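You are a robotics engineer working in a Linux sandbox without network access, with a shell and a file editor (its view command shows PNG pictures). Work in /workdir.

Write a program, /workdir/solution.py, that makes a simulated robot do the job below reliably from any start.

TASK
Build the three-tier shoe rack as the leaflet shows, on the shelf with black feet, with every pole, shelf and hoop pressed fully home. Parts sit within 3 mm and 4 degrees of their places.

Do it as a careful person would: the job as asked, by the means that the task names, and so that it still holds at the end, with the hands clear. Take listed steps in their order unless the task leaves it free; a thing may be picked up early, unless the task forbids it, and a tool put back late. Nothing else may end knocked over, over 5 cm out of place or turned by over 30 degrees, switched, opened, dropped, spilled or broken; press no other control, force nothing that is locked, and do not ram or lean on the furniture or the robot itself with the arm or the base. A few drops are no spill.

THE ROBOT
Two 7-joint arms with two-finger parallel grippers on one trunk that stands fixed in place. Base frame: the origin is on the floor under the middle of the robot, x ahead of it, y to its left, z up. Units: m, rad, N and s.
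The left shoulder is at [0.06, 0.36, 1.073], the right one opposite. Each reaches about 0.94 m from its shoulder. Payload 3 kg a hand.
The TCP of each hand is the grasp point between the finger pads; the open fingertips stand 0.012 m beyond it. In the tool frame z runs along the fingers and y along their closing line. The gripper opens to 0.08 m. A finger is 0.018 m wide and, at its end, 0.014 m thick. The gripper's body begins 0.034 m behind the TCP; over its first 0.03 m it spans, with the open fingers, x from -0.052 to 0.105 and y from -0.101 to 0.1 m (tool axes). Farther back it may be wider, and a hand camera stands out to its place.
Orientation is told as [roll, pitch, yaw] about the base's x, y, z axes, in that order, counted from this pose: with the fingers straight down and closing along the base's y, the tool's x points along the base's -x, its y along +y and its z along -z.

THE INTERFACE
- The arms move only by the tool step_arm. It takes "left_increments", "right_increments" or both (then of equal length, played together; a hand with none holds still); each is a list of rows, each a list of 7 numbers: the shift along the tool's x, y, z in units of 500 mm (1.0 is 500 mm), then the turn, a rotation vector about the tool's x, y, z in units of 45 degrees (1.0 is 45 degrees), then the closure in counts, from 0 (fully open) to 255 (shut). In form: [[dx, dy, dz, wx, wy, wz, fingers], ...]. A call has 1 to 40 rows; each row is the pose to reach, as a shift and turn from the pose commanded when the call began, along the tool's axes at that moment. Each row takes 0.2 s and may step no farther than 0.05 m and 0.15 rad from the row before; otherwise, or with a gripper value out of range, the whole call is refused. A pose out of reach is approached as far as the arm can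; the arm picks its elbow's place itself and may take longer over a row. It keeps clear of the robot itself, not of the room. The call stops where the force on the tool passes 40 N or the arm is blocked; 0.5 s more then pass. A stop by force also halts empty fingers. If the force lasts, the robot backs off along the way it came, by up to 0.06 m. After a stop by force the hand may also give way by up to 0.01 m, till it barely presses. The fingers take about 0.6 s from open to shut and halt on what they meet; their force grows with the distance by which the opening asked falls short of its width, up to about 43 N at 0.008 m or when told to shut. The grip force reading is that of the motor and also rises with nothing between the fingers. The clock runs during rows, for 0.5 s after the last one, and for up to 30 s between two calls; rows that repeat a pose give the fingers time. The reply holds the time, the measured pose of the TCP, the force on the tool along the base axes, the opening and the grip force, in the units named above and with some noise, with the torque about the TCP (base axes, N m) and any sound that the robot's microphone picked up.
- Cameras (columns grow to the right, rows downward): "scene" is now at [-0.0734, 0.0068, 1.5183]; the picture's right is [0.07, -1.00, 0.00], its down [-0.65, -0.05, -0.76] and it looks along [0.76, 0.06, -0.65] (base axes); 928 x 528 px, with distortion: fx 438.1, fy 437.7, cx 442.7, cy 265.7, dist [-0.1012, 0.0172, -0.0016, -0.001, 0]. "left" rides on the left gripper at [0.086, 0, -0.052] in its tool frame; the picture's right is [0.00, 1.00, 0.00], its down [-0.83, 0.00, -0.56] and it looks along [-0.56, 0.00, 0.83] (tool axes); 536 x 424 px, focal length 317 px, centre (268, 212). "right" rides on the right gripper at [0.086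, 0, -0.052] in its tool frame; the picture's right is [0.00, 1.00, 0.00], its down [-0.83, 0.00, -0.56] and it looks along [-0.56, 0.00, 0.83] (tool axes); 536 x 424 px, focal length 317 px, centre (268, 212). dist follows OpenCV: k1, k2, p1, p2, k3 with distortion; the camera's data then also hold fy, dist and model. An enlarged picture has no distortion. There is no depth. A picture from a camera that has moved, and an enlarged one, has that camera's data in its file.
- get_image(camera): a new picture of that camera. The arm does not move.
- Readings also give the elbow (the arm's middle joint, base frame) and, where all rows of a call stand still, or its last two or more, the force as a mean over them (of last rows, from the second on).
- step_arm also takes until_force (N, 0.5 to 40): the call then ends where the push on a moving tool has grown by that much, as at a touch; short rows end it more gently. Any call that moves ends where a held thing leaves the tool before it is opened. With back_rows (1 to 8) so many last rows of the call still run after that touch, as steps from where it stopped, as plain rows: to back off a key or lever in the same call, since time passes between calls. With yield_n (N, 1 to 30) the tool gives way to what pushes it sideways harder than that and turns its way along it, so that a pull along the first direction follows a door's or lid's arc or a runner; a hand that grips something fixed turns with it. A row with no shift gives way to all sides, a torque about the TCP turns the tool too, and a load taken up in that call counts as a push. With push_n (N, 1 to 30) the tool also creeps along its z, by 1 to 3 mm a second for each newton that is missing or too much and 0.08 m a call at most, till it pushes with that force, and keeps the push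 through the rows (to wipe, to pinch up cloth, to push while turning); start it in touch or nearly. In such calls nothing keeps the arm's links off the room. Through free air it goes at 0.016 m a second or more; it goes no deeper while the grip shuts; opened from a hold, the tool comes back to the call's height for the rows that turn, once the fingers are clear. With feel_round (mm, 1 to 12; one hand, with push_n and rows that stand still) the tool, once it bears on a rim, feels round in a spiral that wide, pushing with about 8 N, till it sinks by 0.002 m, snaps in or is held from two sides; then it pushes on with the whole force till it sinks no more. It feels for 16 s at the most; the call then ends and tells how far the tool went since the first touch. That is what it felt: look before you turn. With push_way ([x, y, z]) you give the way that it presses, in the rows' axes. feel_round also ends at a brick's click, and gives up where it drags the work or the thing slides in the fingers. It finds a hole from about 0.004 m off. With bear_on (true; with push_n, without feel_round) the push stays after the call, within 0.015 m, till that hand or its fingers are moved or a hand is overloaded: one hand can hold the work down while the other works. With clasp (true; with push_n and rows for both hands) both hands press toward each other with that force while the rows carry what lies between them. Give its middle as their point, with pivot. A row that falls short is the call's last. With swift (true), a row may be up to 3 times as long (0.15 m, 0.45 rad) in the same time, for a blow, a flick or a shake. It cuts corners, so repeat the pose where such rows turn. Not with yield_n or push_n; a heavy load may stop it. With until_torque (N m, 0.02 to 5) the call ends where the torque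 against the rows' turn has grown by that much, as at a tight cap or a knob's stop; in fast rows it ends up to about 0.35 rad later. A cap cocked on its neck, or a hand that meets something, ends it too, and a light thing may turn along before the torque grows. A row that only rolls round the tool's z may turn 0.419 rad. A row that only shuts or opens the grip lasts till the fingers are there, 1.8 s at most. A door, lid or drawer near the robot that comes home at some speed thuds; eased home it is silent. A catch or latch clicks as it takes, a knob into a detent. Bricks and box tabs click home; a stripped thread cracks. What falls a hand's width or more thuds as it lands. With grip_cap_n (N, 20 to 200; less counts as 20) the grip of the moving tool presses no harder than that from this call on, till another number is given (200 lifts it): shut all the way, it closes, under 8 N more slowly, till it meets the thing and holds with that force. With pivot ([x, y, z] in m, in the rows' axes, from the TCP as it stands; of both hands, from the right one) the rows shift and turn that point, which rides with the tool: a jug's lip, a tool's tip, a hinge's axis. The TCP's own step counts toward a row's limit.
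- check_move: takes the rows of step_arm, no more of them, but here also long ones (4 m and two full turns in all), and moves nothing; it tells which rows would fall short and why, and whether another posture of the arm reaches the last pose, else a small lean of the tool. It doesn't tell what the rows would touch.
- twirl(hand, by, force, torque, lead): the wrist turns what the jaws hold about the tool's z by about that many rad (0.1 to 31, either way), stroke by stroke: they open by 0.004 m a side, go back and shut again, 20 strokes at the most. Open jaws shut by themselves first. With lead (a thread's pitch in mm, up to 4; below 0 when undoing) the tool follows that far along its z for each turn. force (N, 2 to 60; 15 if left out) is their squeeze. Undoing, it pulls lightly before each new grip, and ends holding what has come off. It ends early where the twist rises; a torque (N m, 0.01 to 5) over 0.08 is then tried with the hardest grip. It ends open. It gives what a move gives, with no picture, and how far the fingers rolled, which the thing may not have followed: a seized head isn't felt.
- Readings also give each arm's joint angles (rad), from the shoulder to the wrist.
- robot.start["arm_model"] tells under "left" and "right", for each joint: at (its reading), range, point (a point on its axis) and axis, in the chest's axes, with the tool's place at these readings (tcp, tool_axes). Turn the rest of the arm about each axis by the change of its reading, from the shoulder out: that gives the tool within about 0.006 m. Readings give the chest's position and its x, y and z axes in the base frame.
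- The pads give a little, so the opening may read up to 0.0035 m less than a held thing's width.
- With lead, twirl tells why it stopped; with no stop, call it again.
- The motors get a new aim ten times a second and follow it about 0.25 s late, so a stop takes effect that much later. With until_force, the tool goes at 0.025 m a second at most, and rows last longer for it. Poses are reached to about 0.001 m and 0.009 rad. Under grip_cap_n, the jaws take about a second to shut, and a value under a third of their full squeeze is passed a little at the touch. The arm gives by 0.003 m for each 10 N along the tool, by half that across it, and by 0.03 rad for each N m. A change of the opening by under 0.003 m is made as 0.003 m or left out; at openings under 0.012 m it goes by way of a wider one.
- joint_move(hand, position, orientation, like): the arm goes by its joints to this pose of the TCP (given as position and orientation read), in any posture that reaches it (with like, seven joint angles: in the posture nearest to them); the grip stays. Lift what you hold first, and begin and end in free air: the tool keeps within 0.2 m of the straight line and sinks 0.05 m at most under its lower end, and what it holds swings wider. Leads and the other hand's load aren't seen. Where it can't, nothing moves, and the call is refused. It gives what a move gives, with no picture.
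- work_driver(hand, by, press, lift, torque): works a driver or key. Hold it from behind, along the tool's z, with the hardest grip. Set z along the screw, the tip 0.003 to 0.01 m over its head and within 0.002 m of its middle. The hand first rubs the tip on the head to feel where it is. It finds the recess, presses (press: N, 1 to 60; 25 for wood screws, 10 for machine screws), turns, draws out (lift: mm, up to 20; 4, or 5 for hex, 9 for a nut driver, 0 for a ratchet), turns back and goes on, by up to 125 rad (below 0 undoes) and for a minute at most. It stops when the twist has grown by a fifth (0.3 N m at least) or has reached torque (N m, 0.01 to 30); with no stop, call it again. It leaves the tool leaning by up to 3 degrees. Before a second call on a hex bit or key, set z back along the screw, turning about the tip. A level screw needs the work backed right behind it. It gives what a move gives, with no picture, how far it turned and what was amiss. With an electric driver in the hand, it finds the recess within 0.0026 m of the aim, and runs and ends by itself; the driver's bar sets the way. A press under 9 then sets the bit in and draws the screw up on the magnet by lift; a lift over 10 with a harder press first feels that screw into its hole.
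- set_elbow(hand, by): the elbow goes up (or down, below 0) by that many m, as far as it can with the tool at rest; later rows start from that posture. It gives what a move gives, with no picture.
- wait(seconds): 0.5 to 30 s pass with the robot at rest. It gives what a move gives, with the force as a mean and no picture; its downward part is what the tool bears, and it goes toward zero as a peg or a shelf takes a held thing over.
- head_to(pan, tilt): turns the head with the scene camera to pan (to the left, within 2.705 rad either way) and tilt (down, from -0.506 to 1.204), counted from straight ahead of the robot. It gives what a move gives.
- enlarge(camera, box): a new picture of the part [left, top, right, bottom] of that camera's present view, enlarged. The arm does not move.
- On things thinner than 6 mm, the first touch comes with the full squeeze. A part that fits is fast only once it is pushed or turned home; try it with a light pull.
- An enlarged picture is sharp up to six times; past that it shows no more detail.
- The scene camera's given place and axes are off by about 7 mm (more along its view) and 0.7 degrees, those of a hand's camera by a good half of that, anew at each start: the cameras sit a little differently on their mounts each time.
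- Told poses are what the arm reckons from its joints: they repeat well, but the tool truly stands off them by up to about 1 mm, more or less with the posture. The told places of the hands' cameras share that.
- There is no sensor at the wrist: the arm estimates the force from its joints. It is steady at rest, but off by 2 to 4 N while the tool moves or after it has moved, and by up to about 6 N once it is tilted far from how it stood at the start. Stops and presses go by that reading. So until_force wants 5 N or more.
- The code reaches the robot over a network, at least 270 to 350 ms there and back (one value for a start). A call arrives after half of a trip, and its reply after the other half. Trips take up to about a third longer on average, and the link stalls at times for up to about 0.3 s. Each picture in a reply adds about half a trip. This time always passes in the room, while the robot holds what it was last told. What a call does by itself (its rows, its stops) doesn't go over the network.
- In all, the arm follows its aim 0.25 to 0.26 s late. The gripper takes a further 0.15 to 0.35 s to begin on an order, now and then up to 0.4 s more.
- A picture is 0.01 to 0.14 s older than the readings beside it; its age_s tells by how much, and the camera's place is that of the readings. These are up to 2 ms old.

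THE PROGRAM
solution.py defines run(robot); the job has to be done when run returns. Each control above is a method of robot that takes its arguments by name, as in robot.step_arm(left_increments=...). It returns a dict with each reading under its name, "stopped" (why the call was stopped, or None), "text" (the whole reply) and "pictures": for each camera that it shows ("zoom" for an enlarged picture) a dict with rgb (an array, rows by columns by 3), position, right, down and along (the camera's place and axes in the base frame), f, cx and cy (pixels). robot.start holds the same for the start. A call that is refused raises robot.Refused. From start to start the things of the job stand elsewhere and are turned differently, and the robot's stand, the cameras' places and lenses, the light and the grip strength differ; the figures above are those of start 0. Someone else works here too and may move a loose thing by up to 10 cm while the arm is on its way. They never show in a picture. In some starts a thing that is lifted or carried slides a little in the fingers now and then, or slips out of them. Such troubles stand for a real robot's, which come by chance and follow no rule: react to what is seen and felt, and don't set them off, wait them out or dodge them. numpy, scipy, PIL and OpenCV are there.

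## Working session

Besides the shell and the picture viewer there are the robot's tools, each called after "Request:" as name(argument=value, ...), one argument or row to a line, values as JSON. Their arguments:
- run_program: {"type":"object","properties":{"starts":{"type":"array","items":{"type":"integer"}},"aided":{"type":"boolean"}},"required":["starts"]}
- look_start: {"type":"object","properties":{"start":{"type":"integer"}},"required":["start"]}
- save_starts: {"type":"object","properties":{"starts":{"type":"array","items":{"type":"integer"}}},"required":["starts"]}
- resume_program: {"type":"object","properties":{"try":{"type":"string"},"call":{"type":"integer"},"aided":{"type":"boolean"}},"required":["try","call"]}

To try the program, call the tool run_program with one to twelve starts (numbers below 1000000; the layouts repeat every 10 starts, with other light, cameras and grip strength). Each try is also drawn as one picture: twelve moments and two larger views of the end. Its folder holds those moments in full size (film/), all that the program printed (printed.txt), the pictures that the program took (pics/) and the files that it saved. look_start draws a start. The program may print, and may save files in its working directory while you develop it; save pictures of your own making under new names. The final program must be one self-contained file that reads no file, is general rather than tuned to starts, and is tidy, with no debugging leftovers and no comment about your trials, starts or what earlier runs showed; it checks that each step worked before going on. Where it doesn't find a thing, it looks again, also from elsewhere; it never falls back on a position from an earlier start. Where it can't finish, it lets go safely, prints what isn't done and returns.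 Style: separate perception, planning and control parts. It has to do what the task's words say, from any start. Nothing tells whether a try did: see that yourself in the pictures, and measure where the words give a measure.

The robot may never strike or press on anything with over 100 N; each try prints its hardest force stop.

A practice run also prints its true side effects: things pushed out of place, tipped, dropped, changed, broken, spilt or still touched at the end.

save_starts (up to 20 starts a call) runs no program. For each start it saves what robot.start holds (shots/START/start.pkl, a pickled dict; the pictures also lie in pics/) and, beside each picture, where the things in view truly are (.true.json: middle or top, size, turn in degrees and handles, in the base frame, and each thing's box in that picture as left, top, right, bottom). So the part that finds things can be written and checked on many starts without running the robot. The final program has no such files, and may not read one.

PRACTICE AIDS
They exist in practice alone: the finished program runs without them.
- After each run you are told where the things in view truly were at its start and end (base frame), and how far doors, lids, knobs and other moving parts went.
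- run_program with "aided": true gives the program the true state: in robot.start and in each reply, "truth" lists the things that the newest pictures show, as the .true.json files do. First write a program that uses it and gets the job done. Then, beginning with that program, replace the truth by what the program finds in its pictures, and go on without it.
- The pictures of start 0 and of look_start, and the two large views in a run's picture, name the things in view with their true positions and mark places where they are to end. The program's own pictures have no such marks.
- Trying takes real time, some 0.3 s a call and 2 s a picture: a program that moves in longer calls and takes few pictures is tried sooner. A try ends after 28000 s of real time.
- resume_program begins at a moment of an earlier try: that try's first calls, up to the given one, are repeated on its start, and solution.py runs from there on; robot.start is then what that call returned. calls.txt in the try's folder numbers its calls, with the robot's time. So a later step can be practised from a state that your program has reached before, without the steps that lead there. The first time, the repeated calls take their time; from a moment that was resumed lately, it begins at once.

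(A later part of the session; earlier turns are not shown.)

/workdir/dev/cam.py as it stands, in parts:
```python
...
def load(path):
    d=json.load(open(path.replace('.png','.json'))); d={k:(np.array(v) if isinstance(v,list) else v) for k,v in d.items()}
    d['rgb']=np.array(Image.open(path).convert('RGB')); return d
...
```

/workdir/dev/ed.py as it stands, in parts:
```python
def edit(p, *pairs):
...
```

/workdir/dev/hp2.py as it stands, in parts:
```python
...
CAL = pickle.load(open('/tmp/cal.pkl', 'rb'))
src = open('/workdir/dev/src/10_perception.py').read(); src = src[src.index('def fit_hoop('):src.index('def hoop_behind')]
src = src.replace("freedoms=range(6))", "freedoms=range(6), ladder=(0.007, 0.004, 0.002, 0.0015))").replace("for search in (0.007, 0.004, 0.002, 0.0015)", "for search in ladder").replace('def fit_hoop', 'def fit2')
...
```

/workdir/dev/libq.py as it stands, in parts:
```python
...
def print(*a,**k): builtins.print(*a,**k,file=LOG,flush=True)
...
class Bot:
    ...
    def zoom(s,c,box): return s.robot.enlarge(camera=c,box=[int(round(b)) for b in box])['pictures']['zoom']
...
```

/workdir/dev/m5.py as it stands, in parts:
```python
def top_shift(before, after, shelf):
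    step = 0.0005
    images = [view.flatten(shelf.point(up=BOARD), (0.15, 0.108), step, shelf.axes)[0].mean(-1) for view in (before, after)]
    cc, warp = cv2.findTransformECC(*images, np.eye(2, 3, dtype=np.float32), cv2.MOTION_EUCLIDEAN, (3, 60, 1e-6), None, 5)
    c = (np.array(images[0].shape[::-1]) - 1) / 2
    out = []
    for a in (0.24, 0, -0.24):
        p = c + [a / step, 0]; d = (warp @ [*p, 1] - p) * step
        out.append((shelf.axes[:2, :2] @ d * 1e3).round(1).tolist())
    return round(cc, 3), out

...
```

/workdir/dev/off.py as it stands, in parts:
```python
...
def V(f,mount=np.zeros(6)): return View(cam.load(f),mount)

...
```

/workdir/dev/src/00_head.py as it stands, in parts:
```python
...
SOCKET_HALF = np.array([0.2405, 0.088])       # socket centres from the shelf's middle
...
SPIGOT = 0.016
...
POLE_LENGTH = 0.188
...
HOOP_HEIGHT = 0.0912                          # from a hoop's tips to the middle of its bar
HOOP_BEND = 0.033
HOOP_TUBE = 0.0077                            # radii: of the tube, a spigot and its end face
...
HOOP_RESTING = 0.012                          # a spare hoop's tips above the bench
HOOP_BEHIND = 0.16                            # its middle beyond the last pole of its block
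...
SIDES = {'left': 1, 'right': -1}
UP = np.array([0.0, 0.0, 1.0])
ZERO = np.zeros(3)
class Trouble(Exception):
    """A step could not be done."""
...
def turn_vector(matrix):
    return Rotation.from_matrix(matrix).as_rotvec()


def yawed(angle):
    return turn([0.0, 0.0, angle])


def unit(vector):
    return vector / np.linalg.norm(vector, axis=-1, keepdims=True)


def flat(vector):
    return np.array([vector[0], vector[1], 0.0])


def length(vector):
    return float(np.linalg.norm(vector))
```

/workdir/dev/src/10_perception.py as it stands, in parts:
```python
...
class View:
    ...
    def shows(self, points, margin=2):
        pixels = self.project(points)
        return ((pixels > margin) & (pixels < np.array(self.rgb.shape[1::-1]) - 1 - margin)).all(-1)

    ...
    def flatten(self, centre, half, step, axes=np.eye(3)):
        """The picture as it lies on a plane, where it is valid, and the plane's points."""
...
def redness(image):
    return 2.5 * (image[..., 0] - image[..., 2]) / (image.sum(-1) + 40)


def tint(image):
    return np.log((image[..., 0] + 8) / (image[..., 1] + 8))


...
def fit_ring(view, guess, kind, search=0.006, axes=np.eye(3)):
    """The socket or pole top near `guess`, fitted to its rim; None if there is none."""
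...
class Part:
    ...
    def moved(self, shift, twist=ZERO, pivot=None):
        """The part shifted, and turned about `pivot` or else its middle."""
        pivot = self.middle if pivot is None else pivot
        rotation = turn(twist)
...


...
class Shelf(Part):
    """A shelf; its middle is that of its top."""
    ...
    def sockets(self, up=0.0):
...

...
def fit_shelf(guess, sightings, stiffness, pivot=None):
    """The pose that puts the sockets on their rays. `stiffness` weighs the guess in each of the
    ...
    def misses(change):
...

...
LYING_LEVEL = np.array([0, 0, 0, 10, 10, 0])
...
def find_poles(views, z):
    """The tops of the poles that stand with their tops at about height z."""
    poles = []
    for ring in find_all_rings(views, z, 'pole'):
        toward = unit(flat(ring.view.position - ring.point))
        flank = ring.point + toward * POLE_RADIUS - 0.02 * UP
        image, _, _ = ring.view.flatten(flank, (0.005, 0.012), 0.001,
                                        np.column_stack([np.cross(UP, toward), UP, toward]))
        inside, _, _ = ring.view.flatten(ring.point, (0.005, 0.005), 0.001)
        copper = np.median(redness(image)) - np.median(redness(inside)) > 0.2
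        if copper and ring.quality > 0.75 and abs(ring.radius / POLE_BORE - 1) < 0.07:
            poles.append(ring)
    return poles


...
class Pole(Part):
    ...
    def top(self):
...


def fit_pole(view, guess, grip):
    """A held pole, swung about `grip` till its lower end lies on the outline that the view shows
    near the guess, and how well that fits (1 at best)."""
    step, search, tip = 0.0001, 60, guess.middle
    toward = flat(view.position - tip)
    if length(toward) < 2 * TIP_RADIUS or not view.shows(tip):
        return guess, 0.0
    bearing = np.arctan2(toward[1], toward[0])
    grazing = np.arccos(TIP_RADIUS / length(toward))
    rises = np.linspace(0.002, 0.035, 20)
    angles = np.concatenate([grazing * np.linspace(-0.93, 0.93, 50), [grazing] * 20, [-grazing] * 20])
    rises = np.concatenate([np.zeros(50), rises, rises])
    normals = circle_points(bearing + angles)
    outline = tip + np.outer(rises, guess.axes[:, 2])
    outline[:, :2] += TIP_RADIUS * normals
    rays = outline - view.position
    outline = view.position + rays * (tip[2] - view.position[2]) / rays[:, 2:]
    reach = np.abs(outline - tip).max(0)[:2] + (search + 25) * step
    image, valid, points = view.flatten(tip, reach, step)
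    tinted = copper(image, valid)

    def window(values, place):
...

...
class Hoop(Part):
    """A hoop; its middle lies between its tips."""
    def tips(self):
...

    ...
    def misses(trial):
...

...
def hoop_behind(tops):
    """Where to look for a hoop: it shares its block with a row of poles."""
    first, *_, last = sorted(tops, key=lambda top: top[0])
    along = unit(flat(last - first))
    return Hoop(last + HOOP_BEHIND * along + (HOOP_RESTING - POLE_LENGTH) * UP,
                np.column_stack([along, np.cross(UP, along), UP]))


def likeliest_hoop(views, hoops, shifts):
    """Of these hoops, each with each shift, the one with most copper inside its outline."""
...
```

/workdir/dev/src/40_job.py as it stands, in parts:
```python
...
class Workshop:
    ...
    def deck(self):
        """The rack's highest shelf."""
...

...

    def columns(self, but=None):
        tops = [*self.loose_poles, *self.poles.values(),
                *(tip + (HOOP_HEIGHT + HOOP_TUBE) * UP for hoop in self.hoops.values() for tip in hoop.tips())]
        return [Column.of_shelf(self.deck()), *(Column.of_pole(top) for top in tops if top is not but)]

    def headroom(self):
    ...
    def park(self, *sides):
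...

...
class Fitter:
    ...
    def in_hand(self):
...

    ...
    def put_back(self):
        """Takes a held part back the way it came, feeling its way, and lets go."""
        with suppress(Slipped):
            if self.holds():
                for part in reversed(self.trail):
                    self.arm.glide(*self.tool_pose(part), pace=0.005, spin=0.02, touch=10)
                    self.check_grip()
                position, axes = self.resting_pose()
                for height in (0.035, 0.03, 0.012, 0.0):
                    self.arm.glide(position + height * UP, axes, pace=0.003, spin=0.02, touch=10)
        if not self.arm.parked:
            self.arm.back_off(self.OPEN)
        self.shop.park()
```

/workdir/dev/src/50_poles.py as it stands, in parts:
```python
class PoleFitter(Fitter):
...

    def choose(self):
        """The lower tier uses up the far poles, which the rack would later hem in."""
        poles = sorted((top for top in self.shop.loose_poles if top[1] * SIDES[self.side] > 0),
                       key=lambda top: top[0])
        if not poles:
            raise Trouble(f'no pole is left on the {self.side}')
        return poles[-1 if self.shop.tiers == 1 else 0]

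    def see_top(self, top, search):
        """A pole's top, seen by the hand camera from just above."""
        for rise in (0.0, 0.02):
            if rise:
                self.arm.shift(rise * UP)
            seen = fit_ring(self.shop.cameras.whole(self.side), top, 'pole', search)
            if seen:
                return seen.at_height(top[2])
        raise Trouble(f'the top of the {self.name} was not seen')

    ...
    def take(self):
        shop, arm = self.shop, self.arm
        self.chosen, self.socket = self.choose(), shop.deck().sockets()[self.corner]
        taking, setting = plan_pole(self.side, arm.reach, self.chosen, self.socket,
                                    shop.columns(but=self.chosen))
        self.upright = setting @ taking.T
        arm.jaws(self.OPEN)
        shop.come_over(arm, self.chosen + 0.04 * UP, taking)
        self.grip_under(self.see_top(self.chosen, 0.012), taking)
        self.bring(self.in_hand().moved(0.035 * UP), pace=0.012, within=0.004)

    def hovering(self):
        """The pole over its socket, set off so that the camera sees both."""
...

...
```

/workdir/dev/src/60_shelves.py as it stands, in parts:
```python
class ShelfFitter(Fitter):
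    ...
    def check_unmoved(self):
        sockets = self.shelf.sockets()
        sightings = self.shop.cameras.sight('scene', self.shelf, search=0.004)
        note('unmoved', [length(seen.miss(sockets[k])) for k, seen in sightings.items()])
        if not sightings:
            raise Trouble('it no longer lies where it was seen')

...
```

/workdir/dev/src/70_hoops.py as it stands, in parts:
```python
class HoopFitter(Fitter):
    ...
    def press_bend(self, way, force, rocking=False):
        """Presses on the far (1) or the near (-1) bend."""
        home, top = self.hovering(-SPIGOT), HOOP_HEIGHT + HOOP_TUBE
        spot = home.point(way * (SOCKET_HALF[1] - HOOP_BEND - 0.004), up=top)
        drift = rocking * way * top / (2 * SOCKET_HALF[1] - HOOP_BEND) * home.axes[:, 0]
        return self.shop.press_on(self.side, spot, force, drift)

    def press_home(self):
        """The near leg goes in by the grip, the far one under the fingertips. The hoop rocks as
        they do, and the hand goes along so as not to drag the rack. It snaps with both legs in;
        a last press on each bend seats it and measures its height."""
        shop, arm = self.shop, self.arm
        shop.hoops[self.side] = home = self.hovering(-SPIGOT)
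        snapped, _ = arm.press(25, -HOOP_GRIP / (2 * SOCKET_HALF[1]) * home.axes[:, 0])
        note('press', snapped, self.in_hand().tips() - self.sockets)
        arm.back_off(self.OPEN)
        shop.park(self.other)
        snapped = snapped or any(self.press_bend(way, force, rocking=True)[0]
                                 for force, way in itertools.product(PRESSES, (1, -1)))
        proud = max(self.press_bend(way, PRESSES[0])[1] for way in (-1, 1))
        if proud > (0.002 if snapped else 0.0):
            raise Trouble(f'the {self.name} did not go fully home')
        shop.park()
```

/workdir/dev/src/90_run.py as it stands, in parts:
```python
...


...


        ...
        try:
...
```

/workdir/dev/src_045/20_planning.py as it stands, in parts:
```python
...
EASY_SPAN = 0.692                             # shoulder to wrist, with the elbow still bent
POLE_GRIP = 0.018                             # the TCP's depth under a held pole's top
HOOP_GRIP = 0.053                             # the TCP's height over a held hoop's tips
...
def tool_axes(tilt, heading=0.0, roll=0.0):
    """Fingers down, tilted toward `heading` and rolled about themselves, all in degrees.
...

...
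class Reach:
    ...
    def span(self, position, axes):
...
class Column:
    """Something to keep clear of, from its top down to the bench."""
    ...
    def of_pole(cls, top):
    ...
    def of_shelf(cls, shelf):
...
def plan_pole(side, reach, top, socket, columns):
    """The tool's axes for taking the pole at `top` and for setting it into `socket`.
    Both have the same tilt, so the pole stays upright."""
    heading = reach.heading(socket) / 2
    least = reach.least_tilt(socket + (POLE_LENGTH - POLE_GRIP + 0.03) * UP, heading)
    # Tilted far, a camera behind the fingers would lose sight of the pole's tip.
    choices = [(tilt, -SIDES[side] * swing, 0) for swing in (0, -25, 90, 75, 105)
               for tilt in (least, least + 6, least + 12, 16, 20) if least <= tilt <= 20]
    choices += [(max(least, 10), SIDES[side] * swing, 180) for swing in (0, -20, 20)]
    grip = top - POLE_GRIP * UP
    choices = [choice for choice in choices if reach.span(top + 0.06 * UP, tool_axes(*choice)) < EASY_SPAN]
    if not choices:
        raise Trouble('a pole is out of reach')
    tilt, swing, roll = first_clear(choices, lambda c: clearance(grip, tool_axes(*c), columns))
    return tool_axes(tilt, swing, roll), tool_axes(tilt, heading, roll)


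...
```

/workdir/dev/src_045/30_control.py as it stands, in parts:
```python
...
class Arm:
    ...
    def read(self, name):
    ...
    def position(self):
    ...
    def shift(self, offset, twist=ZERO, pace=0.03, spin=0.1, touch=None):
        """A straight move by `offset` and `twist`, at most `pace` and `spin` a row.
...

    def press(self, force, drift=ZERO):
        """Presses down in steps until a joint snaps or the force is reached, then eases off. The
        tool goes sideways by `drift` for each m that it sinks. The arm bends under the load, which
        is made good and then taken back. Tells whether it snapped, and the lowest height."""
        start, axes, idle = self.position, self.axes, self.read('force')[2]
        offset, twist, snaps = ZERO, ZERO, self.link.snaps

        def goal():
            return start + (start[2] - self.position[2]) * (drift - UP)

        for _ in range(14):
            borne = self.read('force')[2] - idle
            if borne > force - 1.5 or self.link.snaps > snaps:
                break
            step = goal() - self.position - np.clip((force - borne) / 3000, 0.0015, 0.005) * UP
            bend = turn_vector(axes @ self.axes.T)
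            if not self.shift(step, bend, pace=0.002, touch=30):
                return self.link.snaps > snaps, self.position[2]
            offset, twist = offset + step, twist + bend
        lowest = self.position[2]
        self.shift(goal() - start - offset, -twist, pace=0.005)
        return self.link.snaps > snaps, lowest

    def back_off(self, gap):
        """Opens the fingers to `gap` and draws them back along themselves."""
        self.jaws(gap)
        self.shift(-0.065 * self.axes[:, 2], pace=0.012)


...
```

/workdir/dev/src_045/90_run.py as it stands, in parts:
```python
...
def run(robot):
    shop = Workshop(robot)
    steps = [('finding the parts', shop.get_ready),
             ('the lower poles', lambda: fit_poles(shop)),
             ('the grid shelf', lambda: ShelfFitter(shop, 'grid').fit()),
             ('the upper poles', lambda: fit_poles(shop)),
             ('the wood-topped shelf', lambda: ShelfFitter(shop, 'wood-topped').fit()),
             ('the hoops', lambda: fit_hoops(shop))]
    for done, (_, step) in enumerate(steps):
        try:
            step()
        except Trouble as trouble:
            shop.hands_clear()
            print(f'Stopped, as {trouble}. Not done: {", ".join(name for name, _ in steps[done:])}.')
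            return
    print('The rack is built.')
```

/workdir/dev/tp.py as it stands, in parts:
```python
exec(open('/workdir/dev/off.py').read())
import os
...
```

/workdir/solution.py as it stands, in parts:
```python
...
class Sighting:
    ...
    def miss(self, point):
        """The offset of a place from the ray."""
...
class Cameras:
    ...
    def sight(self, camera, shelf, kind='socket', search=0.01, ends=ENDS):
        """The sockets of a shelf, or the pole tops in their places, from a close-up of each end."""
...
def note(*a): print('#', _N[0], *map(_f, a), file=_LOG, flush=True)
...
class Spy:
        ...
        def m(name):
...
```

```bash
cd /workdir/dev; cp -r src src_046; cat > /tmp/e.py <<'E'
from ed import edit
edit('30_control.py',
(('    def press(self, force, drift=ZERO):', '    def back_off('), '''    def press(self, force, drift=ZERO):
        """Presses down in steps until a joint snaps or the force is reached, then eases off. The
        tool goes sideways by `drift` for each m that it sinks. The arm bends under the load, which
        is made good and then taken back. Tells whether it snapped, and the lowest height."""
        start, axes, idle = self.position, self.axes, self.read('force')[2]
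        offset, twist, snaps = ZERO, ZERO, self.link.snaps
        stride = 0.0025 if drift.any() else 0.005

        def goal():
            return start + (start[2] - self.position[2]) * (drift - UP)

        for _ in range(20):
            missing = force - self.read('force')[2] + idle
            done = missing < 1.5 or self.link.snaps > snaps
            step = goal() - self.position - (not done) * np.clip(missing / 3000, 0.0015, stride) * UP
            bend = turn_vector(axes @ self.axes.T)
            if length(step) > 0.0004:
                if not self.shift(step, bend, pace=0.002, touch=30):
                    return self.link.snaps > snaps, self.position[2]
                offset, twist = offset + step, twist + bend
            if done:
                break
        lowest = self.position[2]
        self.shift(goal() - start - offset, -twist, pace=0.005)
        return self.link.snaps > snaps, lowest

'''))
edit('70_hoops.py',
("""        drift = rocking * way * top / (2 * SOCKET_HALF[1] - HOOP_BEND) * home.axes[:, 0]
""", """        drift = rocking * way * (top - SPIGOT) / (2 * SOCKET_HALF[1] - HOOP_BEND) * home.axes[:, 0]
"""),
("arm.press(25, -HOOP_GRIP / (2 * SOCKET_HALF[1]) * home.axes[:, 0])", "arm.press(25, (SPIGOT - HOOP_GRIP) / (2 * SOCKET_HALF[1]) * home.axes[:, 0])"))
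E
cat ed.py; PYTHONPATH=. python /tmp/e.py; sed -i 's/(0.15, 0.108), step/(0.228, 0.072), step/; s/images = \[view.flatten(shelf.point(up=BOARD), (0.228, 0.072)/images = [view.flatten(shelf.point(up=BOARD), (0.229, 0.103)/' m5.py; grep -n flatten m5.py; cd ..; dev/build.sh dev/m5.py runs/046_start32/state_shelf2.txt
```

```text
def edit(p, *pairs):
    p='/workdir/dev/src/'+p; s=open(p).read()
    for a,b in pairs:
        if isinstance(a,tuple):
            i=s.index(a[0]); j=s.index(a[1],i) if a[1] else len(s); s=s[:i]+b+s[j:]
        else:
            assert s.count(a)==1,(p,a,s.count(a)); s=s.replace(a,b)
    open(p,'w').write(s)
4:    images = [view.flatten(shelf.point(up=BOARD), (0.229, 0.103), step, shelf.axes)[0].mean(-1) for view in (before, after)]
```

Request:
resume_program(
  try="046_start32",
  call=565,
  aided=true,
)

```text
start 32: the program ran to its end; ended at 1231 s after 212 calls; force stops 0; side effects: none; picture: runs/049_start32/film.png
truly, at the start (base frame, m): footed shelf middle [0.75, -0.043, 0.76], turned -90.0 degrees; grid shelf middle [0.866, 0.423, 0.787], turned 1.0 degrees; wood-topped shelf middle [0.808, -0.489, 0.788], turned -3.0 degrees; copper pole middle [0.628, 0.261, 0.834], turned -89.0 degrees; copper pole middle [0.683, 0.261, 0.834], turned -89.0 degrees; copper pole middle [0.738, 0.262, 0.834], turned -89.0 degrees; copper pole middle [0.793, 0.263, 0.834], turned -89.0 degrees; copper pole middle [0.63, -0.34, 0.834], turned -90.0 degrees; copper pole middle [0.685, -0.34, 0.834], turned -90.0 degrees; copper pole middle [0.74, -0.34, 0.834], turned -90.0 degrees; copper pole middle [0.795, -0.34, 0.834], turned -90.0 degrees; copper hoop middle [0.953, 0.264, 0.802], turned -89.0 degrees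; copper hoop middle [0.955, -0.34, 0.802], turned -90.0 degrees
truly, at the end (base frame, m): footed shelf middle [0.749, -0.043, 0.759], turned -90.0 degrees; grid shelf middle [0.748, -0.043, 0.952], turned -90.0 degrees; wood-topped shelf middle [0.748, -0.043, 1.146], turned 90.0 degrees; copper pole middle [0.834, 0.198, 1.048], turned -6.0 degrees; copper pole middle [0.658, 0.197, 1.048], turned -7.0 degrees; copper pole middle [0.659, 0.197, 0.857], turned -97.0 degrees; copper pole middle [0.835, 0.199, 0.857], turned -119.0 degrees; copper pole middle [0.838, -0.283, 1.049], turned -177.0 degrees; copper pole middle [0.662, -0.284, 1.048], turned -176.0 degrees; copper pole middle [0.662, -0.284, 0.857], turned -86.0 degrees; copper pole middle [0.838, -0.283, 0.857], turned -87.0 degrees; copper hoop middle [0.746, 0.198, 1.197], turned -90.0 degrees; copper hoop middle [0.749, -0.283, 1.196], turned -90.0 degrees
```

```bash
cd /workdir; grep -E "SHEAR|TRUE|press" $(ls -d runs/*|tail -1)/log.txt | sed 's/000\([ )]\)/\1/g' | cut -c1-240
```

```text
# 582 SHEAR left taken 0.9830 ((0.1 -0.0) (0.1 -0.0) (0.0 -0.0))
# 601 SHEAR left engaged 0.9390 ((-0.4 0.4) (-0.2 0.4) (-0.0 0.4))
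# 602 SHEAR left touch 0.9390 ((-0.4 0.4) (-0.2 0.4) (-0.0 0.4))
# 614 SHEAR left pressed 0.9180 ((-1.8 0.2) (-1.1 0.2) (-0.3 0.2))
# 614 press False [[-0.0021  0.     -0.0169]
# 617 SHEAR left released 0.9460 ((-1.7 0.3) (-1.0 0.3) (-0.3 0.3))
# 624 SHEAR left touch 0.9270 ((-1.5 0.2) (-0.9 0.2) (-0.3 0.2))
# 633 SHEAR left pressed 0.9270 ((-1.9 0.3) (-1.1 0.4) (-0.3 0.4))
# 633 press_on True -0.0024
# 640 SHEAR left touch 0.8790 ((-1.6 -0.2) (-0.9 -0.2) (-0.2 -0.2))
# 649 SHEAR left pressed 0.8770 ((-1.5 -0.3) (-1.0 -0.3) (-0.5 -0.3))
# 649 press_on False -0.0030
# 656 SHEAR left touch 0.9210 ((-1.8 0.4) (-1.2 0.4) (-0.5 0.4))
# 665 SHEAR left pressed 0.9290 ((-1.5 0.1) (-0.8 0.1) (-0.2 0.1))
# 665 press_on False -0.0030
# 669 SHEAR left done 0.9650 ((-2.0 0.2) (-1.1 0.2) (-0.2 0.2))
# 670 SHEAR hoop 0.8393 [-2.2501  0.2244  0.    ] [0. 0. 0.]
# 670 SHEAR hoop 0.8929 [-1.4865  1.9961  0.    ] [ 0.0196 -0.     -0.    ]
# 672 TRUE hoopleft base [ 0.749 -0.043  0.759] -90.0 poles4 [-1.0, 0.3, 857.0] zmax 0.857 poles4 [-1.5, 0.5, 1048.2] zmax 1.049 grid [-1.0, 0.0, 952.0] wood [-2.0, 1.0, 1146.0] copp [-4.0, 241.0, 1196.0]
# 688 SHEAR right taken 0.9470 ((-1.6 0.3) (-0.9 0.3) (-0.2 0.3))
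# 704 SHEAR right engaged 0.9570 ((-0.7 0.2) (-0.4 0.2) (-0.1 0.2))
# 705 SHEAR right touch 0.9590 ((-0.5 0.3) (-0.2 0.3) (0.0 0.3))
# 717 SHEAR right pressed 0.9570 ((-0.2 0.5) (-0.1 0.5) (-0.0 0.5))
# 717 press False [[-0.0021 -0.0005 -0.0167]
# 720 SHEAR right released 0.9610 ((-0.2 0.4) (-0.1 0.4) (-0.1 0.4))
# 728 SHEAR right touch 0.9600 ((-0.3 0.3) (-0.4 0.3) (-0.5 0.3))
# 738 SHEAR right pressed 0.9550 ((-0.4 0.2) (-1.0 0.2) (-1.5 0.2))
# 738 press_on True -0.0012
# 746 SHEAR right touch 0.7030 ((-0.3 1.7) (-0.9 1.7) (-1.5 1.7))
# 754 SHEAR right pressed 0.7040 ((-0.4 1.5) (-0.8 1.5) (-1.3 1.5))
# 754 press_on False -0.0022
# 761 SHEAR right touch 0.9540 ((-0.5 -0.1) (-1.0 -0.1) (-1.4 -0.1))
# 770 SHEAR right pressed 0.9520 ((-0.4 0.0) (-0.9 0.0) (-1.3 -0.0))
# 770 press_on False -0.0018
# 774 SHEAR right done 0.9560 ((-0.3 0.0) (-0.7 0.0) (-1.1 0.0))
# 775 SHEAR hoop 0.7143 [-0.6847  0.1959  0.    ] [0. 0. 0.]
# 775 SHEAR hoop 0.8393 [ 0.989  -4.5127  0.    ] [-0.0504 -0.     -0.    ]
# 777 TRUE hoopright base [ 0.749 -0.043  0.759] -90.0 poles4 [-0.5, 0.3, 857.0] zmax 0.857 poles4 [-1.0, 0.0, 1048.2] zmax 1.049 grid [-1.0, 0.0, 952.0] wood [-1.0, 0.0, 1146.0] copp [-3.0, 241.0, 1197.0] copp [0.0, -240.0, 1196.0]
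```

```bash
cd /workdir; cat dev/off.py; ls runs/049_start32/pics | grep -E "zoom.png" | tr '\n' ' '; grep -E "^T " runs/049_start32/log.txt | grep -v hoop | tail; cat runs/049_start32/pics/$(ls runs/049_start32/pics | grep zoom.json | tail -1) | cut -c1-600; ls runs/049_start32/pics | tail -5
```

```text
import sys,glob,json,time; sys.path.insert(0,'/workdir/dev'); import cam
for f in sorted(glob.glob('/workdir/dev/src/[0-2]*.py')): exec(compile(open(f).read(),f,'exec'))
np.set_printoptions(precision=4,suppress=True,linewidth=200)
def V(f,mount=np.zeros(6)): return View(cam.load(f),mount)

import re
def note(*a): print(*a)
def mounts(run):
    m=[np.array([float(x) for x in re.search(r'\[(.*?)\]',l).group(1).split()]) for l in open(f'/workdir/runs/{run}/log.txt') if ' mount ' in l]
    return {'l':m[-4],'r':m[-2],'s':m[-1]}
626_zoom.png 629_zoom.png 630_zoom.png 641_zoom.png 646_zoom.png 649_zoom.png 652_zoom.png 656_zoom.png 660_zoom.png 661_zoom.png 662_zoom.png 674_zoom.png 677_zoom.png 684_zoom.png 694_zoom.png 701_zoom.png 710_zoom.png 717_zoom.png 726_zoom.png 731_zoom.png 732_zoom.png 736_zoom.png 750_zoom.png 755_zoom.png 758_zoom.png 761_zoom.png 765_zoom.png 766_zoom.png 767_zoom.png 780_zoom.png 783_zoom.png 791_zoom.png 801_zoom.png 809_zoom.png 818_zoom.png 825_zoom.png 834_zoom.png 838_zoom.png 839_zoom.png T 573 drying rest [0.865, 0.423, 0.762] -89.0 0
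T 573 drying block [0.833, 0.263, 0.754] -89.0 0
T 574 shoe rack leaflet [1.039, -0.022, 0.873] -97.0 0
T 613 wood-topped shelf [0.747, -0.042, 1.146] 91.0 0
T 623 copper pole [0.833, 0.199, 1.048] -6.0 0
T 623 copper pole [0.657, 0.197, 1.048] -7.0 0
T 676 drying rest [0.808, -0.489, 0.762] -93.0 0
T 676 drying block [0.835, -0.34, 0.754] -90.0 0
T 731 copper pole [0.836, -0.283, 1.049] -177.0 1
T 731 copper pole [0.66, -0.284, 1.048] -176.0 1
{"position": [0.508, -0.0774, 1.5529], "right": [-0.001, -1.0, 0.0009], "down": [-0.8674, 0.0004, -0.4975], "along": [0.4975, -0.0013, -0.8674], "f": 785.0, "cx": -128.5, "cy": 257.9, "age_s": 0.053}
838_zoom.png
839_zoom.json
839_zoom.png
841_scene.json
841_scene.png
```

```bash
cd /workdir; cat > /tmp/t.py <<'E'
exec(open('/workdir/dev/off.py').read())
run=sys.argv[1]
def edges(v):
    out=[]
    for y in (0.19,0.1,-0.1,-0.19):
        for sx in (-1,1):
            im,ok,p=v.flatten(np.array([0.749+sx*0.095,-0.043+y,1.166]),(0.02,0.015),0.0002)
            pr=np.median(redness(im),0); d=np.gradient(cv2.GaussianBlur(pr[None],(0,0),4)[0])*-sx
            k=d.argmax(); w=np.clip(d-0.6*d.max(),0,None); w[np.abs(np.arange(len(d))-k)>20]=0
            out.append((p[0,:,0]@w/w.sum()-0.749-sx*0.095)*1e3)
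    return np.round(out,1)
for f in sorted(glob.glob(f'runs/{run}/pics/*zoom.png')):
    j=json.load(open(f[:-3]+'json'))
    if j['f']<420 and int(f.split('/')[-1][:3])>=626: print(f[-12:],j['position'],j['along'],edges(V(f)))
E
python /tmp/t.py 049_start32
```

```text
626_zoom.png [0.5082, -0.0772, 1.5532] [0.4968, -0.0011, -0.8679] [ -5.5 -15.7  -4.4 -14.   -2.5 -12.   -1.6 -10.3]
629_zoom.png [0.5074, -0.0064, 1.5545] [0.4971, 0.0021, -0.8677] [-1.8 -5.9 -0.3 -4.3  3.2  0.1  4.8  2. ]
641_zoom.png [0.5076, -0.0065, 1.5544] [0.4969, 0.0024, -0.8678] [-1.8 -5.8 -0.3 -4.2  3.2  0.1  4.7  1.9]
661_zoom.png [0.5074, -0.0067, 1.5544] [0.497, 0.0024, -0.8677] [-1.9 -6.2 -0.4 -4.   3.1 -0.   4.6  1.6]
662_zoom.png [0.5074, -0.0067, 1.5544] [0.497, 0.0024, -0.8677] [-2.  -6.2 -0.4 -4.   3.1  0.1  4.6  1.6]
674_zoom.png [0.5075, -0.0068, 1.5544] [0.497, 0.0025, -0.8678] [-3.4 -7.3 -1.7 -5.2  2.3 -0.7  4.2  1.6]
677_zoom.png [0.5076, -0.0066, 1.5544] [0.4969, 0.0024, -0.8678] [-3.4 -7.3 -1.6 -5.1  2.3 -0.7  4.2  1.7]
684_zoom.png [0.5075, -0.0067, 1.5544] [0.497, 0.0024, -0.8678] [-3.5 -7.3 -1.7 -4.9  2.3 -1.   4.1  1.7]
694_zoom.png [0.5075, -0.0066, 1.5544] [0.497, 0.0025, -0.8678] [-3.8 -7.8 -2.  -5.2  2.4 -0.8  4.3  1.6]
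701_zoom.png [0.5076, -0.0066, 1.5544] [0.497, 0.0024, -0.8678] [-3.5 -7.4 -1.6 -5.   2.5 -0.6  4.3  1.9]
710_zoom.png [0.5075, -0.0067, 1.5544] [0.497, 0.0024, -0.8678] [-3.5 -7.4 -1.9 -4.8  2.2 -0.6  4.   1.5]
717_zoom.png [0.5075, -0.0066, 1.5544] [0.497, 0.0024, -0.8678] [-3.9 -7.7 -2.2 -5.   2.3 -0.7  4.1  1.5]
726_zoom.png [0.5075, -0.0067, 1.5544] [0.497, 0.0024, -0.8678] [-3.6 -7.2 -1.7 -5.3  2.6 -0.2  4.5  1.5]
731_zoom.png [0.5076, -0.0066, 1.5543] [0.4969, 0.0024, -0.8678] [-3.8 -7.8 -1.8 -5.3  2.6 -0.7  4.3  1.7]
750_zoom.png [0.5079, -0.0774, 1.5529] [0.4975, -0.0014, -0.8674] [ -7.  -17.   -5.8 -15.8  -3.2 -12.6  -1.9 -10.8]
766_zoom.png [0.5077, -0.0773, 1.553] [0.4976, -0.0014, -0.8674] [ -6.1 -16.   -5.2 -14.7  -2.8 -12.3  -1.8 -10.6]
767_zoom.png [0.5078, -0.0773, 1.553] [0.4976, -0.0014, -0.8674] [ -6.1 -15.8  -5.1 -14.3  -2.7 -12.   -1.6 -10.3]
780_zoom.png [0.5077, -0.0774, 1.553] [0.4977, -0.0014, -0.8673] [ -5.9 -15.4  -5.  -14.   -2.6 -12.   -1.6 -10.2]
783_zoom.png [0.5079, -0.0774, 1.5529] [0.4975, -0.0014, -0.8674] [ -5.8 -15.4  -5.  -14.2  -2.7 -12.   -1.7 -10.5]
791_zoom.png [0.5079, -0.0774, 1.5529] [0.4975, -0.0014, -0.8674] [ -5.9 -15.4  -5.1 -14.4  -3.2 -12.3  -2.2 -10.7]
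801_zoom.png [0.5078, -0.0773, 1.553] [0.4976, -0.0014, -0.8674] [ -6.1 -15.8  -5.5 -14.6  -3.9 -13.1  -3.2 -12. ]
809_zoom.png [0.5079, -0.0774, 1.5529] [0.4975, -0.0014, -0.8674] [ -6.  -15.8  -5.4 -14.6  -3.8 -12.9  -3.  -11.9]
818_zoom.png [0.5079, -0.0773, 1.5529] [0.4975, -0.0013, -0.8674] [ -6.2 -15.8  -5.5 -14.5  -3.6 -13.   -2.7 -11.5]
825_zoom.png [0.5079, -0.0774, 1.5529] [0.4975, -0.0014, -0.8674] [ -6.1 -15.8  -5.6 -14.6  -3.9 -13.2  -2.9 -11.6]
834_zoom.png [0.5079, -0.0773, 1.5529] [0.4975, -0.0014, -0.8674] [ -6.  -15.9  -5.4 -14.7  -3.7 -12.9  -2.7 -11.8]
838_zoom.png [0.508, -0.0774, 1.5529] [0.4975, -0.0013, -0.8674] [ -5.9 -15.8  -5.2 -14.6  -3.5 -12.8  -2.6 -11.6]
```

```bash
cd /workdir/dev; cat > /tmp/e.py <<'E'
from ed import edit
edit('70_hoops.py',
("rocking * way * (top - SPIGOT) / (2", "rocking * way * top / (2"))
edit('10_perception.py',
("""        copper = np.median(redness(image)) - np.median(redness(inside)) > 0.2
        if copper and""", """        coppery = np.median(redness(image)) - np.median(redness(inside)) > 0.2
        if coppery and"""))
E
PYTHONPATH=. python /tmp/e.py; cd ..; dev/build.sh; awk 'length>100 {print FILENAME":"NR": "length": "$0}' solution.py; python -m pyflakes solution.py 2>&1 | head; wc -l solution.py
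```

```text
solution.py:387: 110:     return Shelf(np.array([middle.real, middle.imag, deck.middle[2]]), yawed(yaw)) if misfit < 0.003 else None
solution.py:446: 102:     angles = np.concatenate([grazing * np.linspace(-0.93, 0.93, 50), [grazing] * 20, [-grazing] * 20])
solution.py:464: 103:         edge = np.linalg.norm(window(image, place + out / 4) - window(image, place - out / 4), axis=-1)
solution.py:472: 102:     return guess.moved(ZERO, np.cross(tip - grip, shift) / length(tip - grip) ** 2, grip), score.max()
solution.py:484: 103:     scores = np.median(edges / (edges + 15) * np.clip((tint(body) - tint(outer)) / 0.15, 0, 1), axis=1)
solution.py:495: 104:     half += [(x, 0, HOOP_HEIGHT, -1, 0, 0, HOOP_TUBE) for x in np.arange(0.004, leg - HOOP_BEND, 0.008)]
solution.py:511: 105:         normals = [np.cos(grazing) * unit(toward) + np.sin(side * grazing) * np.cross(ways, unit(toward))
solution.py:525: 103:     pixel = np.maximum(np.linalg.norm(points - view.position, axis=1, keepdims=True) / view.f, 0.00015)
solution.py:526: 107:     lines = [points[:, None] + normals[:, None] * (offsets + k * pixel)[..., None] for k in (-3, -1, 1, 3)]
solution.py:528: 105:     score = np.linalg.norm(inner - outer, axis=-1) * np.clip(tint(inside) - tint(outside) - 0.05, 0, 0.2)
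solution.py:558: 101:         change = least_squares(lambda trial: np.concatenate([*misses(trial), 0.002 * trial]), change,
solution.py:590: 103:     hoop = likeliest_hoop([view], [guess.moved(ZERO, yaw * UP) for yaw in np.arange(-0.4, 0.41, 0.05)],
solution.py:597: 101:     """A hoop that has slid between the finger pads, turned on them, or turned about its held leg."""
solution.py:623: 104:     and the tops of the loose poles, as first sighted from the head. Gives that shelf and these tops."""
solution.py:651: 101:         sightings = from_head + [entry for entry in sightings if entry[2] and entry[2].quality > 0.7]
solution.py:653: 102:             values = least_squares(misses, values, loss=loss, f_scale=2.0, x_scale=0.001, ftol=1e-4).x
solution.py:691: 102: RAISED = 0.3                                  # a carried shelf points up, so it settles into the hand
solution.py:772: 101:         return (np.linalg.norm(np.maximum(outside, 0), axis=1) + np.minimum(outside.max(1), 0)).min()
solution.py:795: 107:     choices = [choice for choice in choices if reach.span(top + 0.06 * UP, tool_axes(*choice)) < EASY_SPAN]
solution.py:930: 103:             whole = np.concatenate([offset @ self.axes / 0.5, twist @ self.axes / (np.pi / 4)]) / calls
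solution.py:990: 101:             step = goal() - self.position - (not done) * np.clip(missing / 3000, 0.0015, stride) * UP
solution.py:1129: 111:                 *(tip + (HOOP_HEIGHT + HOOP_TUBE) * UP for hoop in self.hoops.values() for tip in hoop.tips())]
solution.py:1130: 103:         return [Column.of_shelf(self.deck()), *(Column.of_pole(top) for top in tops if top is not but)]
solution.py:1213: 108:         self.spare = {name: fit_shelf(shelf, shelf.sightings, LYING_LEVEL) for name, shelf in spare.items()}
solution.py:1214: 101:         self.loose_hoops = {side: hoop_behind([top for top in self.loose_poles if top[1] * sign > 0])
solution.py:1631: 101:         """The spigots go home silently, so each corner is judged by its height under the fingers."""
solution.py:1703: 103:         return Hoop(self.sockets.mean(0) + gap * UP, np.column_stack([along, np.cross(UP, along), UP]))
solution.py:1723: 104:                 sighted = [(fit_ring(view, socket, 'socket', 0.016), socket) for socket in self.sockets]
solution.py:1762: 102:                 arm.shift(self.hovering(gap).middle + aim - self.in_hand().middle, pace=pace, touch=9)
solution.py:1816: 101:             print(f'Stopped, as {trouble}. Not done: {", ".join(name for name, _ in steps[done:])}.')
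python3.13: No module named pyflakes
1818 solution.py
```

```bash
cd /workdir/dev; cat > /tmp/e.py <<'E'
from ed import edit
edit('10_perception.py',
("""    return Shelf(np.array([middle.real, middle.imag, deck.middle[2]]), yawed(yaw)) if misfit < 0.003 else None
""", """    if misfit > 0.003:
        return None
    return Shelf(np.array([middle.real, middle.imag, deck.middle[2]]), yawed(yaw))
"""),
("""    rises = np.linspace(0.002, 0.035, 20)
    angles = np.concatenate([grazing * np.linspace(-0.93, 0.93, 50), [grazing] * 20, [-grazing] * 20])
    rises = np.concatenate([np.zeros(50), rises, rises])
""", """    flank = np.linspace(0.002, 0.035, 20)
    angles = grazing * np.concatenate([np.linspace(-0.93, 0.93, 50), np.repeat([1, -1], 20)])
    rises = np.concatenate([np.zeros(50), flank, flank])
"""),
("""        edge = np.linalg.norm(window(image, place + out / 4) - window(image, place - out / 4), axis=-1)
""", """        change = window(image, place + out / 4) - window(image, place - out / 4)
        edge = np.linalg.norm(change, axis=-1)
"""),
("""    return guess.moved(ZERO, np.cross(tip - grip, shift) / length(tip - grip) ** 2, grip), score.max()
""", """    twist = np.cross(tip - grip, shift) / length(tip - grip) ** 2
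    return guess.moved(ZERO, twist, grip), score.max()
"""),
("""    scores = np.median(edges / (edges + 15) * np.clip((tint(body) - tint(outer)) / 0.15, 0, 1), axis=1)
""", """    redder = np.clip((tint(body) - tint(outer)) / 0.15, 0, 1)
    scores = np.median(edges / (edges + 15) * redder, axis=1)
"""),
("""    half += [(x, 0, HOOP_HEIGHT, -1, 0, 0, HOOP_TUBE) for x in np.arange(0.004, leg - HOOP_BEND, 0.008)]
""", """    half += [(x, 0, HOOP_HEIGHT, -1, 0, 0, HOOP_TUBE)
             for x in np.arange(0.004, leg - HOOP_BEND, 0.008)]
"""),
("""        normals = [np.cos(grazing) * unit(toward) + np.sin(side * grazing) * np.cross(ways, unit(toward))
                   for side in (1, -1)]
""", """        facing, beside = unit(toward), np.cross(ways, unit(toward))
        normals = [np.cos(grazing) * facing + side * np.sin(grazing) * beside for side in (1, -1)]
"""),
("""    pixel = np.maximum(np.linalg.norm(points - view.position, axis=1, keepdims=True) / view.f, 0.00015)
    lines = [points[:, None] + normals[:, None] * (offsets + k * pixel)[..., None] for k in (-3, -1, 1, 3)]
    inside, inner, outer, outside = map(view.colours, lines)
    score = np.linalg.norm(inner - outer, axis=-1) * np.clip(tint(inside) - tint(outside) - 0.05, 0, 0.2)
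    score *= view.shows(lines[0]) & view.shows(lines[-1])
""", """    distances = np.linalg.norm(points - view.position, axis=1, keepdims=True)
    pixel = np.maximum(distances / view.f, 0.00015)
    lines = [points[:, None] + normals[:, None] * (offsets + k * pixel)[..., None]
             for k in (-3, -1, 1, 3)]
    inside, inner, outer, outside = map(view.colours, lines)
    redder = np.clip(tint(inside) - tint(outside) - 0.05, 0, 0.2)
    score = np.linalg.norm(inner - outer, axis=-1) * redder
    score *= view.shows(lines[0]) & view.shows(lines[-1])
"""),
("""        change = least_squares(lambda trial: np.concatenate([*misses(trial), 0.002 * trial]), change,
                               loss='cauchy', f_scale=search / 6, x_scale=0.001).x
""", """        change = least_squares(lambda trial: np.concatenate([*misses(trial), 0.002 * trial]),
                               change, loss='cauchy', f_scale=search / 6, x_scale=0.001).x
"""),
("""    hoop = likeliest_hoop([view], [guess.moved(ZERO, yaw * UP) for yaw in np.arange(-0.4, 0.41, 0.05)],
                          np.array(list(itertools.product(steps, steps, [0.0]))))
""", """    hoops = [guess.moved(ZERO, yaw * UP) for yaw in np.arange(-0.4, 0.41, 0.05)]
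    hoop = likeliest_hoop([view], hoops, np.array(list(itertools.product(steps, steps, [0.0]))))
"""),
('''"""A hoop that has slid between the finger pads, turned on them, or turned about its held leg."""''',
 '''"""A hoop that has slid between the finger pads, or turned on them or about its held leg."""'''),
("""    and the tops of the loose poles, as first sighted from the head. Gives that shelf and these tops.\"\"\"
""", """    and the tops of the loose poles, as first sighted from the head. Gives the shelf and tops.\"\"\"
"""),
("""        sightings = from_head + [entry for entry in sightings if entry[2] and entry[2].quality > 0.7]
""", """        sightings = from_head + [(side, k, seen) for side, k, seen in sightings
                                 if seen and seen.quality > 0.7]
"""),
("""            values = least_squares(misses, values, loss=loss, f_scale=2.0, x_scale=0.001, ftol=1e-4).x
""", """            values = least_squares(misses, values, loss=loss, f_scale=2, x_scale=0.001, ftol=1e-4).x
"""))
edit('20_planning.py',
("# a carried shelf points up, so it settles into the hand", "# a carried shelf points up, to settle into the hand"),
("""        return (np.linalg.norm(np.maximum(outside, 0), axis=1) + np.minimum(outside.max(1), 0)).min()
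""", """        apart = np.linalg.norm(np.maximum(outside, 0), axis=1)
        return (apart + np.minimum(outside.max(1), 0)).min()
"""),
("""    grip = top - POLE_GRIP * UP
    choices = [choice for choice in choices if reach.span(top + 0.06 * UP, tool_axes(*choice)) < EASY_SPAN]
""", """    grip, lifted = top - POLE_GRIP * UP, top + 0.06 * UP
    choices = [choice for choice in choices if reach.span(lifted, tool_axes(*choice)) < EASY_SPAN]
"""))
edit('30_control.py',
("""            whole = np.concatenate([offset @ self.axes / 0.5, twist @ self.axes / (np.pi / 4)]) / calls
            rows = [[*(whole * (k + 1) / count).tolist(), self.closure] for k in range(count)]
""", """            whole = np.concatenate([offset @ self.axes / 0.5, twist @ self.axes / (np.pi / 4)])
            step = whole / (calls * count)
            rows = [[*(step * (k + 1)).tolist(), self.closure] for k in range(count)]
"""),
("""            step = goal() - self.position - (not done) * np.clip(missing / 3000, 0.0015, stride) * UP
            bend = turn_vector(axes @ self.axes.T)
""", """            depth = 0.0 if done else np.clip(missing / 3000, 0.0015, stride)
            step, bend = goal() - self.position - depth * UP, turn_vector(axes @ self.axes.T)
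"""))
edit('40_job.py',
("""        tops = [*self.loose_poles, *self.poles.values(),
                *(tip + (HOOP_HEIGHT + HOOP_TUBE) * UP for hoop in self.hoops.values() for tip in hoop.tips())]
        return [Column.of_shelf(self.deck()), *(Column.of_pole(top) for top in tops if top is not but)]
""", """        tops = [top for top in (*self.loose_poles, *self.poles.values()) if top is not but]
        tops += [tip + (HOOP_HEIGHT + HOOP_TUBE) * UP
                 for hoop in self.hoops.values() for tip in hoop.tips()]
        return [Column.of_shelf(self.deck()), *map(Column.of_pole, tops)]
"""),
("""        self.spare = {name: fit_shelf(shelf, shelf.sightings, LYING_LEVEL) for name, shelf in spare.items()}
        self.loose_hoops = {side: hoop_behind([top for top in self.loose_poles if top[1] * sign > 0])
                            for side, sign in SIDES.items()}
""", """        self.spare = {name: fit_shelf(shelf, shelf.sightings, LYING_LEVEL)
                      for name, shelf in spare.items()}
        self.loose_hoops = {side: hoop_behind(self.loose_poles_on(side)) for side in SIDES}
"""),
("""    def columns(self, but=None):
""", """    def loose_poles_on(self, side):
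        \"\"\"The tops of the poles that wait on one side, from near to far.\"\"\"
        tops = [top for top in self.loose_poles if top[1] * SIDES[side] > 0]
        if not tops:
            raise Trouble(f'no pole stands on the {side}')
        return sorted(tops, key=lambda top: top[0])

    def columns(self, but=None):
"""),
("""        self.shop.park()



""", """        self.shop.park()

"""))
edit('10_perception.py',
("""    \"\"\"Where to look for a hoop: it shares its block with a row of poles.\"\"\"
    first, *_, last = sorted(tops, key=lambda top: top[0])
    along = unit(flat(last - first))
    return Hoop(last + HOOP_BEHIND""", """    \"\"\"Where to look for a hoop: it shares its block with this row of poles.\"\"\"
    along = unit(flat(tops[-1] - tops[0]))
    return Hoop(tops[-1] + HOOP_BEHIND"""))
edit('50_poles.py',
(("    def choose(self):", "    def see_top("), ""),
("""        self.chosen, self.socket = self.choose(), shop.deck().sockets()[self.corner]
""", """        # The lower tier uses up the far poles, which the rack would later hem in.
        self.chosen = shop.loose_poles_on(self.side)[-1 if shop.tiers == 1 else 0]
        self.socket = shop.deck().sockets()[self.corner]
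"""))
edit('60_shelves.py',
('"""The spigots go home silently, so each corner is judged by its height under the fingers."""',
 '"""Spigots go home silently, so each corner is judged by its height under the fingers."""'))
edit('70_hoops.py',
("""        return Hoop(self.sockets.mean(0) + gap * UP, np.column_stack([along, np.cross(UP, along), UP]))
""", """        return Hoop(self.sockets.mean(0) + gap * UP, level_axes(along))
"""),
("""                sighted = [(fit_ring(view, socket, 'socket', 0.016), socket) for socket in self.sockets]
                note('   anchor', [seen and seen.quality for seen, _ in sighted])
                sighted = [pair for pair in sighted if pair[0]]
""", """                rings = [fit_ring(view, socket, 'socket', 0.016) for socket in self.sockets]
                note('   anchor', [seen and seen.quality for seen in rings])
                sighted = [(ring, socket) for ring, socket in zip(rings, self.sockets) if ring]
"""),
("""                arm.shift(self.hovering(gap).middle + aim - self.in_hand().middle, pace=pace, touch=9)
""", """                goal = self.hovering(gap).middle + aim
                arm.shift(goal - self.in_hand().middle, pace=pace, touch=9)
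"""))
edit('10_perception.py',
("""    along = unit(flat(tops[-1] - tops[0]))
    return Hoop(tops[-1] + HOOP_BEHIND * along + (HOOP_RESTING - POLE_LENGTH) * UP,
                np.column_stack([along, np.cross(UP, along), UP]))
""", """    along = unit(flat(tops[-1] - tops[0]))
    middle = tops[-1] + HOOP_BEHIND * along + (HOOP_RESTING - POLE_LENGTH) * UP
    return Hoop(middle, level_axes(along))
"""))
edit('00_head.py',
("""def unit(vector):""", """def level_axes(along):
    return np.column_stack([along, np.cross(UP, along), UP])


def unit(vector):"""))
edit('90_run.py',
("""            print(f'Stopped, as {trouble}. Not done: {", ".join(name for name, _ in steps[done:])}.')
""", """            undone = ', '.join(name for name, _ in steps[done:])
            print(f'Stopped, as {trouble}. Not done: {undone}.')
"""))
E
PYTHONPATH=. python /tmp/e.py; cd ..; dev/build.sh; awk 'length>100 {print NR": "length": "$0}' solution.py; cat > dev/lint.py <<'E'
import ast,re,collections
s=open('/workdir/solution.py').read(); t=ast.parse(s)
words=collections.Counter(re.findall(r'\w+',s))
for n in ast.walk(t):
    if isinstance(n,(ast.FunctionDef,ast.ClassDef)) and words[n.name]<2 and not n.name.startswith('__') and n.name!='run': print('unused def',n.name)
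for n in t.body:
    if isinstance(n,ast.Assign):
        for x in ast.walk(n.targets[0]):
            if isinstance(x,ast.Name) and words[x.id]<2: print('unused const',x.id)
for f in ast.walk(t):
    if isinstance(f,ast.FunctionDef):
        st={x.id for x in ast.walk(f) if isinstance(x,ast.Name) and isinstance(x.ctx,ast.Store)}|{a.arg for a in f.args.args}
        ld={x.id for x in ast.walk(f) if isinstance(x,ast.Name) and isinstance(x.ctx,ast.Load)}
        for v in st-ld-{'_','self','cls'}: print('unused var',f.name,v)
attrs=collections.Counter(x.attr for x in ast.walk(t) if isinstance(x,ast.Attribute) and isinstance(x.ctx,ast.Load))
for x in ast.walk(t):
    if isinstance(x,ast.Attribute) and isinstance(x.ctx,ast.Store) and not attrs[x.attr]: print('unused attr',x.attr)
import builtins
defined={x.id for x in ast.walk(t) if isinstance(x,ast.Name) and isinstance(x.ctx,ast.Store)}|{x.name for x in ast.walk(t) if isinstance(x,(ast.FunctionDef,ast.ClassDef))}|{a.arg for x in ast.walk(t) if isinstance(x,ast.arguments) for a in x.args+[y for y in (x.vararg,x.kwarg) if y]}|{(a.asname or a.name) for x in ast.walk(t) if isinstance(x,(ast.Import,ast.ImportFrom)) for a in x.names}|{x.name for x in ast.walk(t) if isinstance(x,ast.ExceptHandler)}
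print('undefined',{x.id for x in ast.walk(t) if isinstance(x,ast.Name)}-defined-set(dir(builtins)))
print('blank runs',[s[:m.start()].count('\n') for m in re.finditer(r'\n{4,}',s)], 'notes', s.count('note('))
print('one blank before top-level',[s[:m.start()].count('\n') for m in re.finditer(r'[^\n]\n\n?(def|class|@|# ---)',s) if '---' not in s[m.start()-3:m.start()+1]][:40])
E
python dev/lint.py
```

```text
unused var check_unmoved sockets
undefined set()
blank runs [] notes 0
one blank before top-level [83, 266, 286, 689, 766, 892, 1110]
```

```bash
cd /workdir/dev; cat > /tmp/e.py <<'E'
from ed import edit
edit('60_shelves.py',
("""        sockets = self.shelf.sockets()
        sightings = self.shop.cameras.sight('scene', self.shelf, search=0.004)
        note('unmoved', [length(seen.miss(sockets[k])) for k, seen in sightings.items()])
""", """        sightings = self.shop.cameras.sight('scene', self.shelf, search=0.004)
        note('unmoved', [length(seen.miss(self.shelf.sockets()[k])) for k, seen in sightings.items()])
"""))
edit('90_run.py', ("except Trouble as trouble:", "except Exception as trouble:"))
E
PYTHONPATH=. python /tmp/e.py; cd ..; dev/build.sh; python dev/lint.py; cp solution.py dev/final_050.py; dev/build.sh dev/m1.py
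```

```text
undefined set()
blank runs [] notes 0
one blank before top-level [83, 266, 286, 689, 766, 892, 1110]
```

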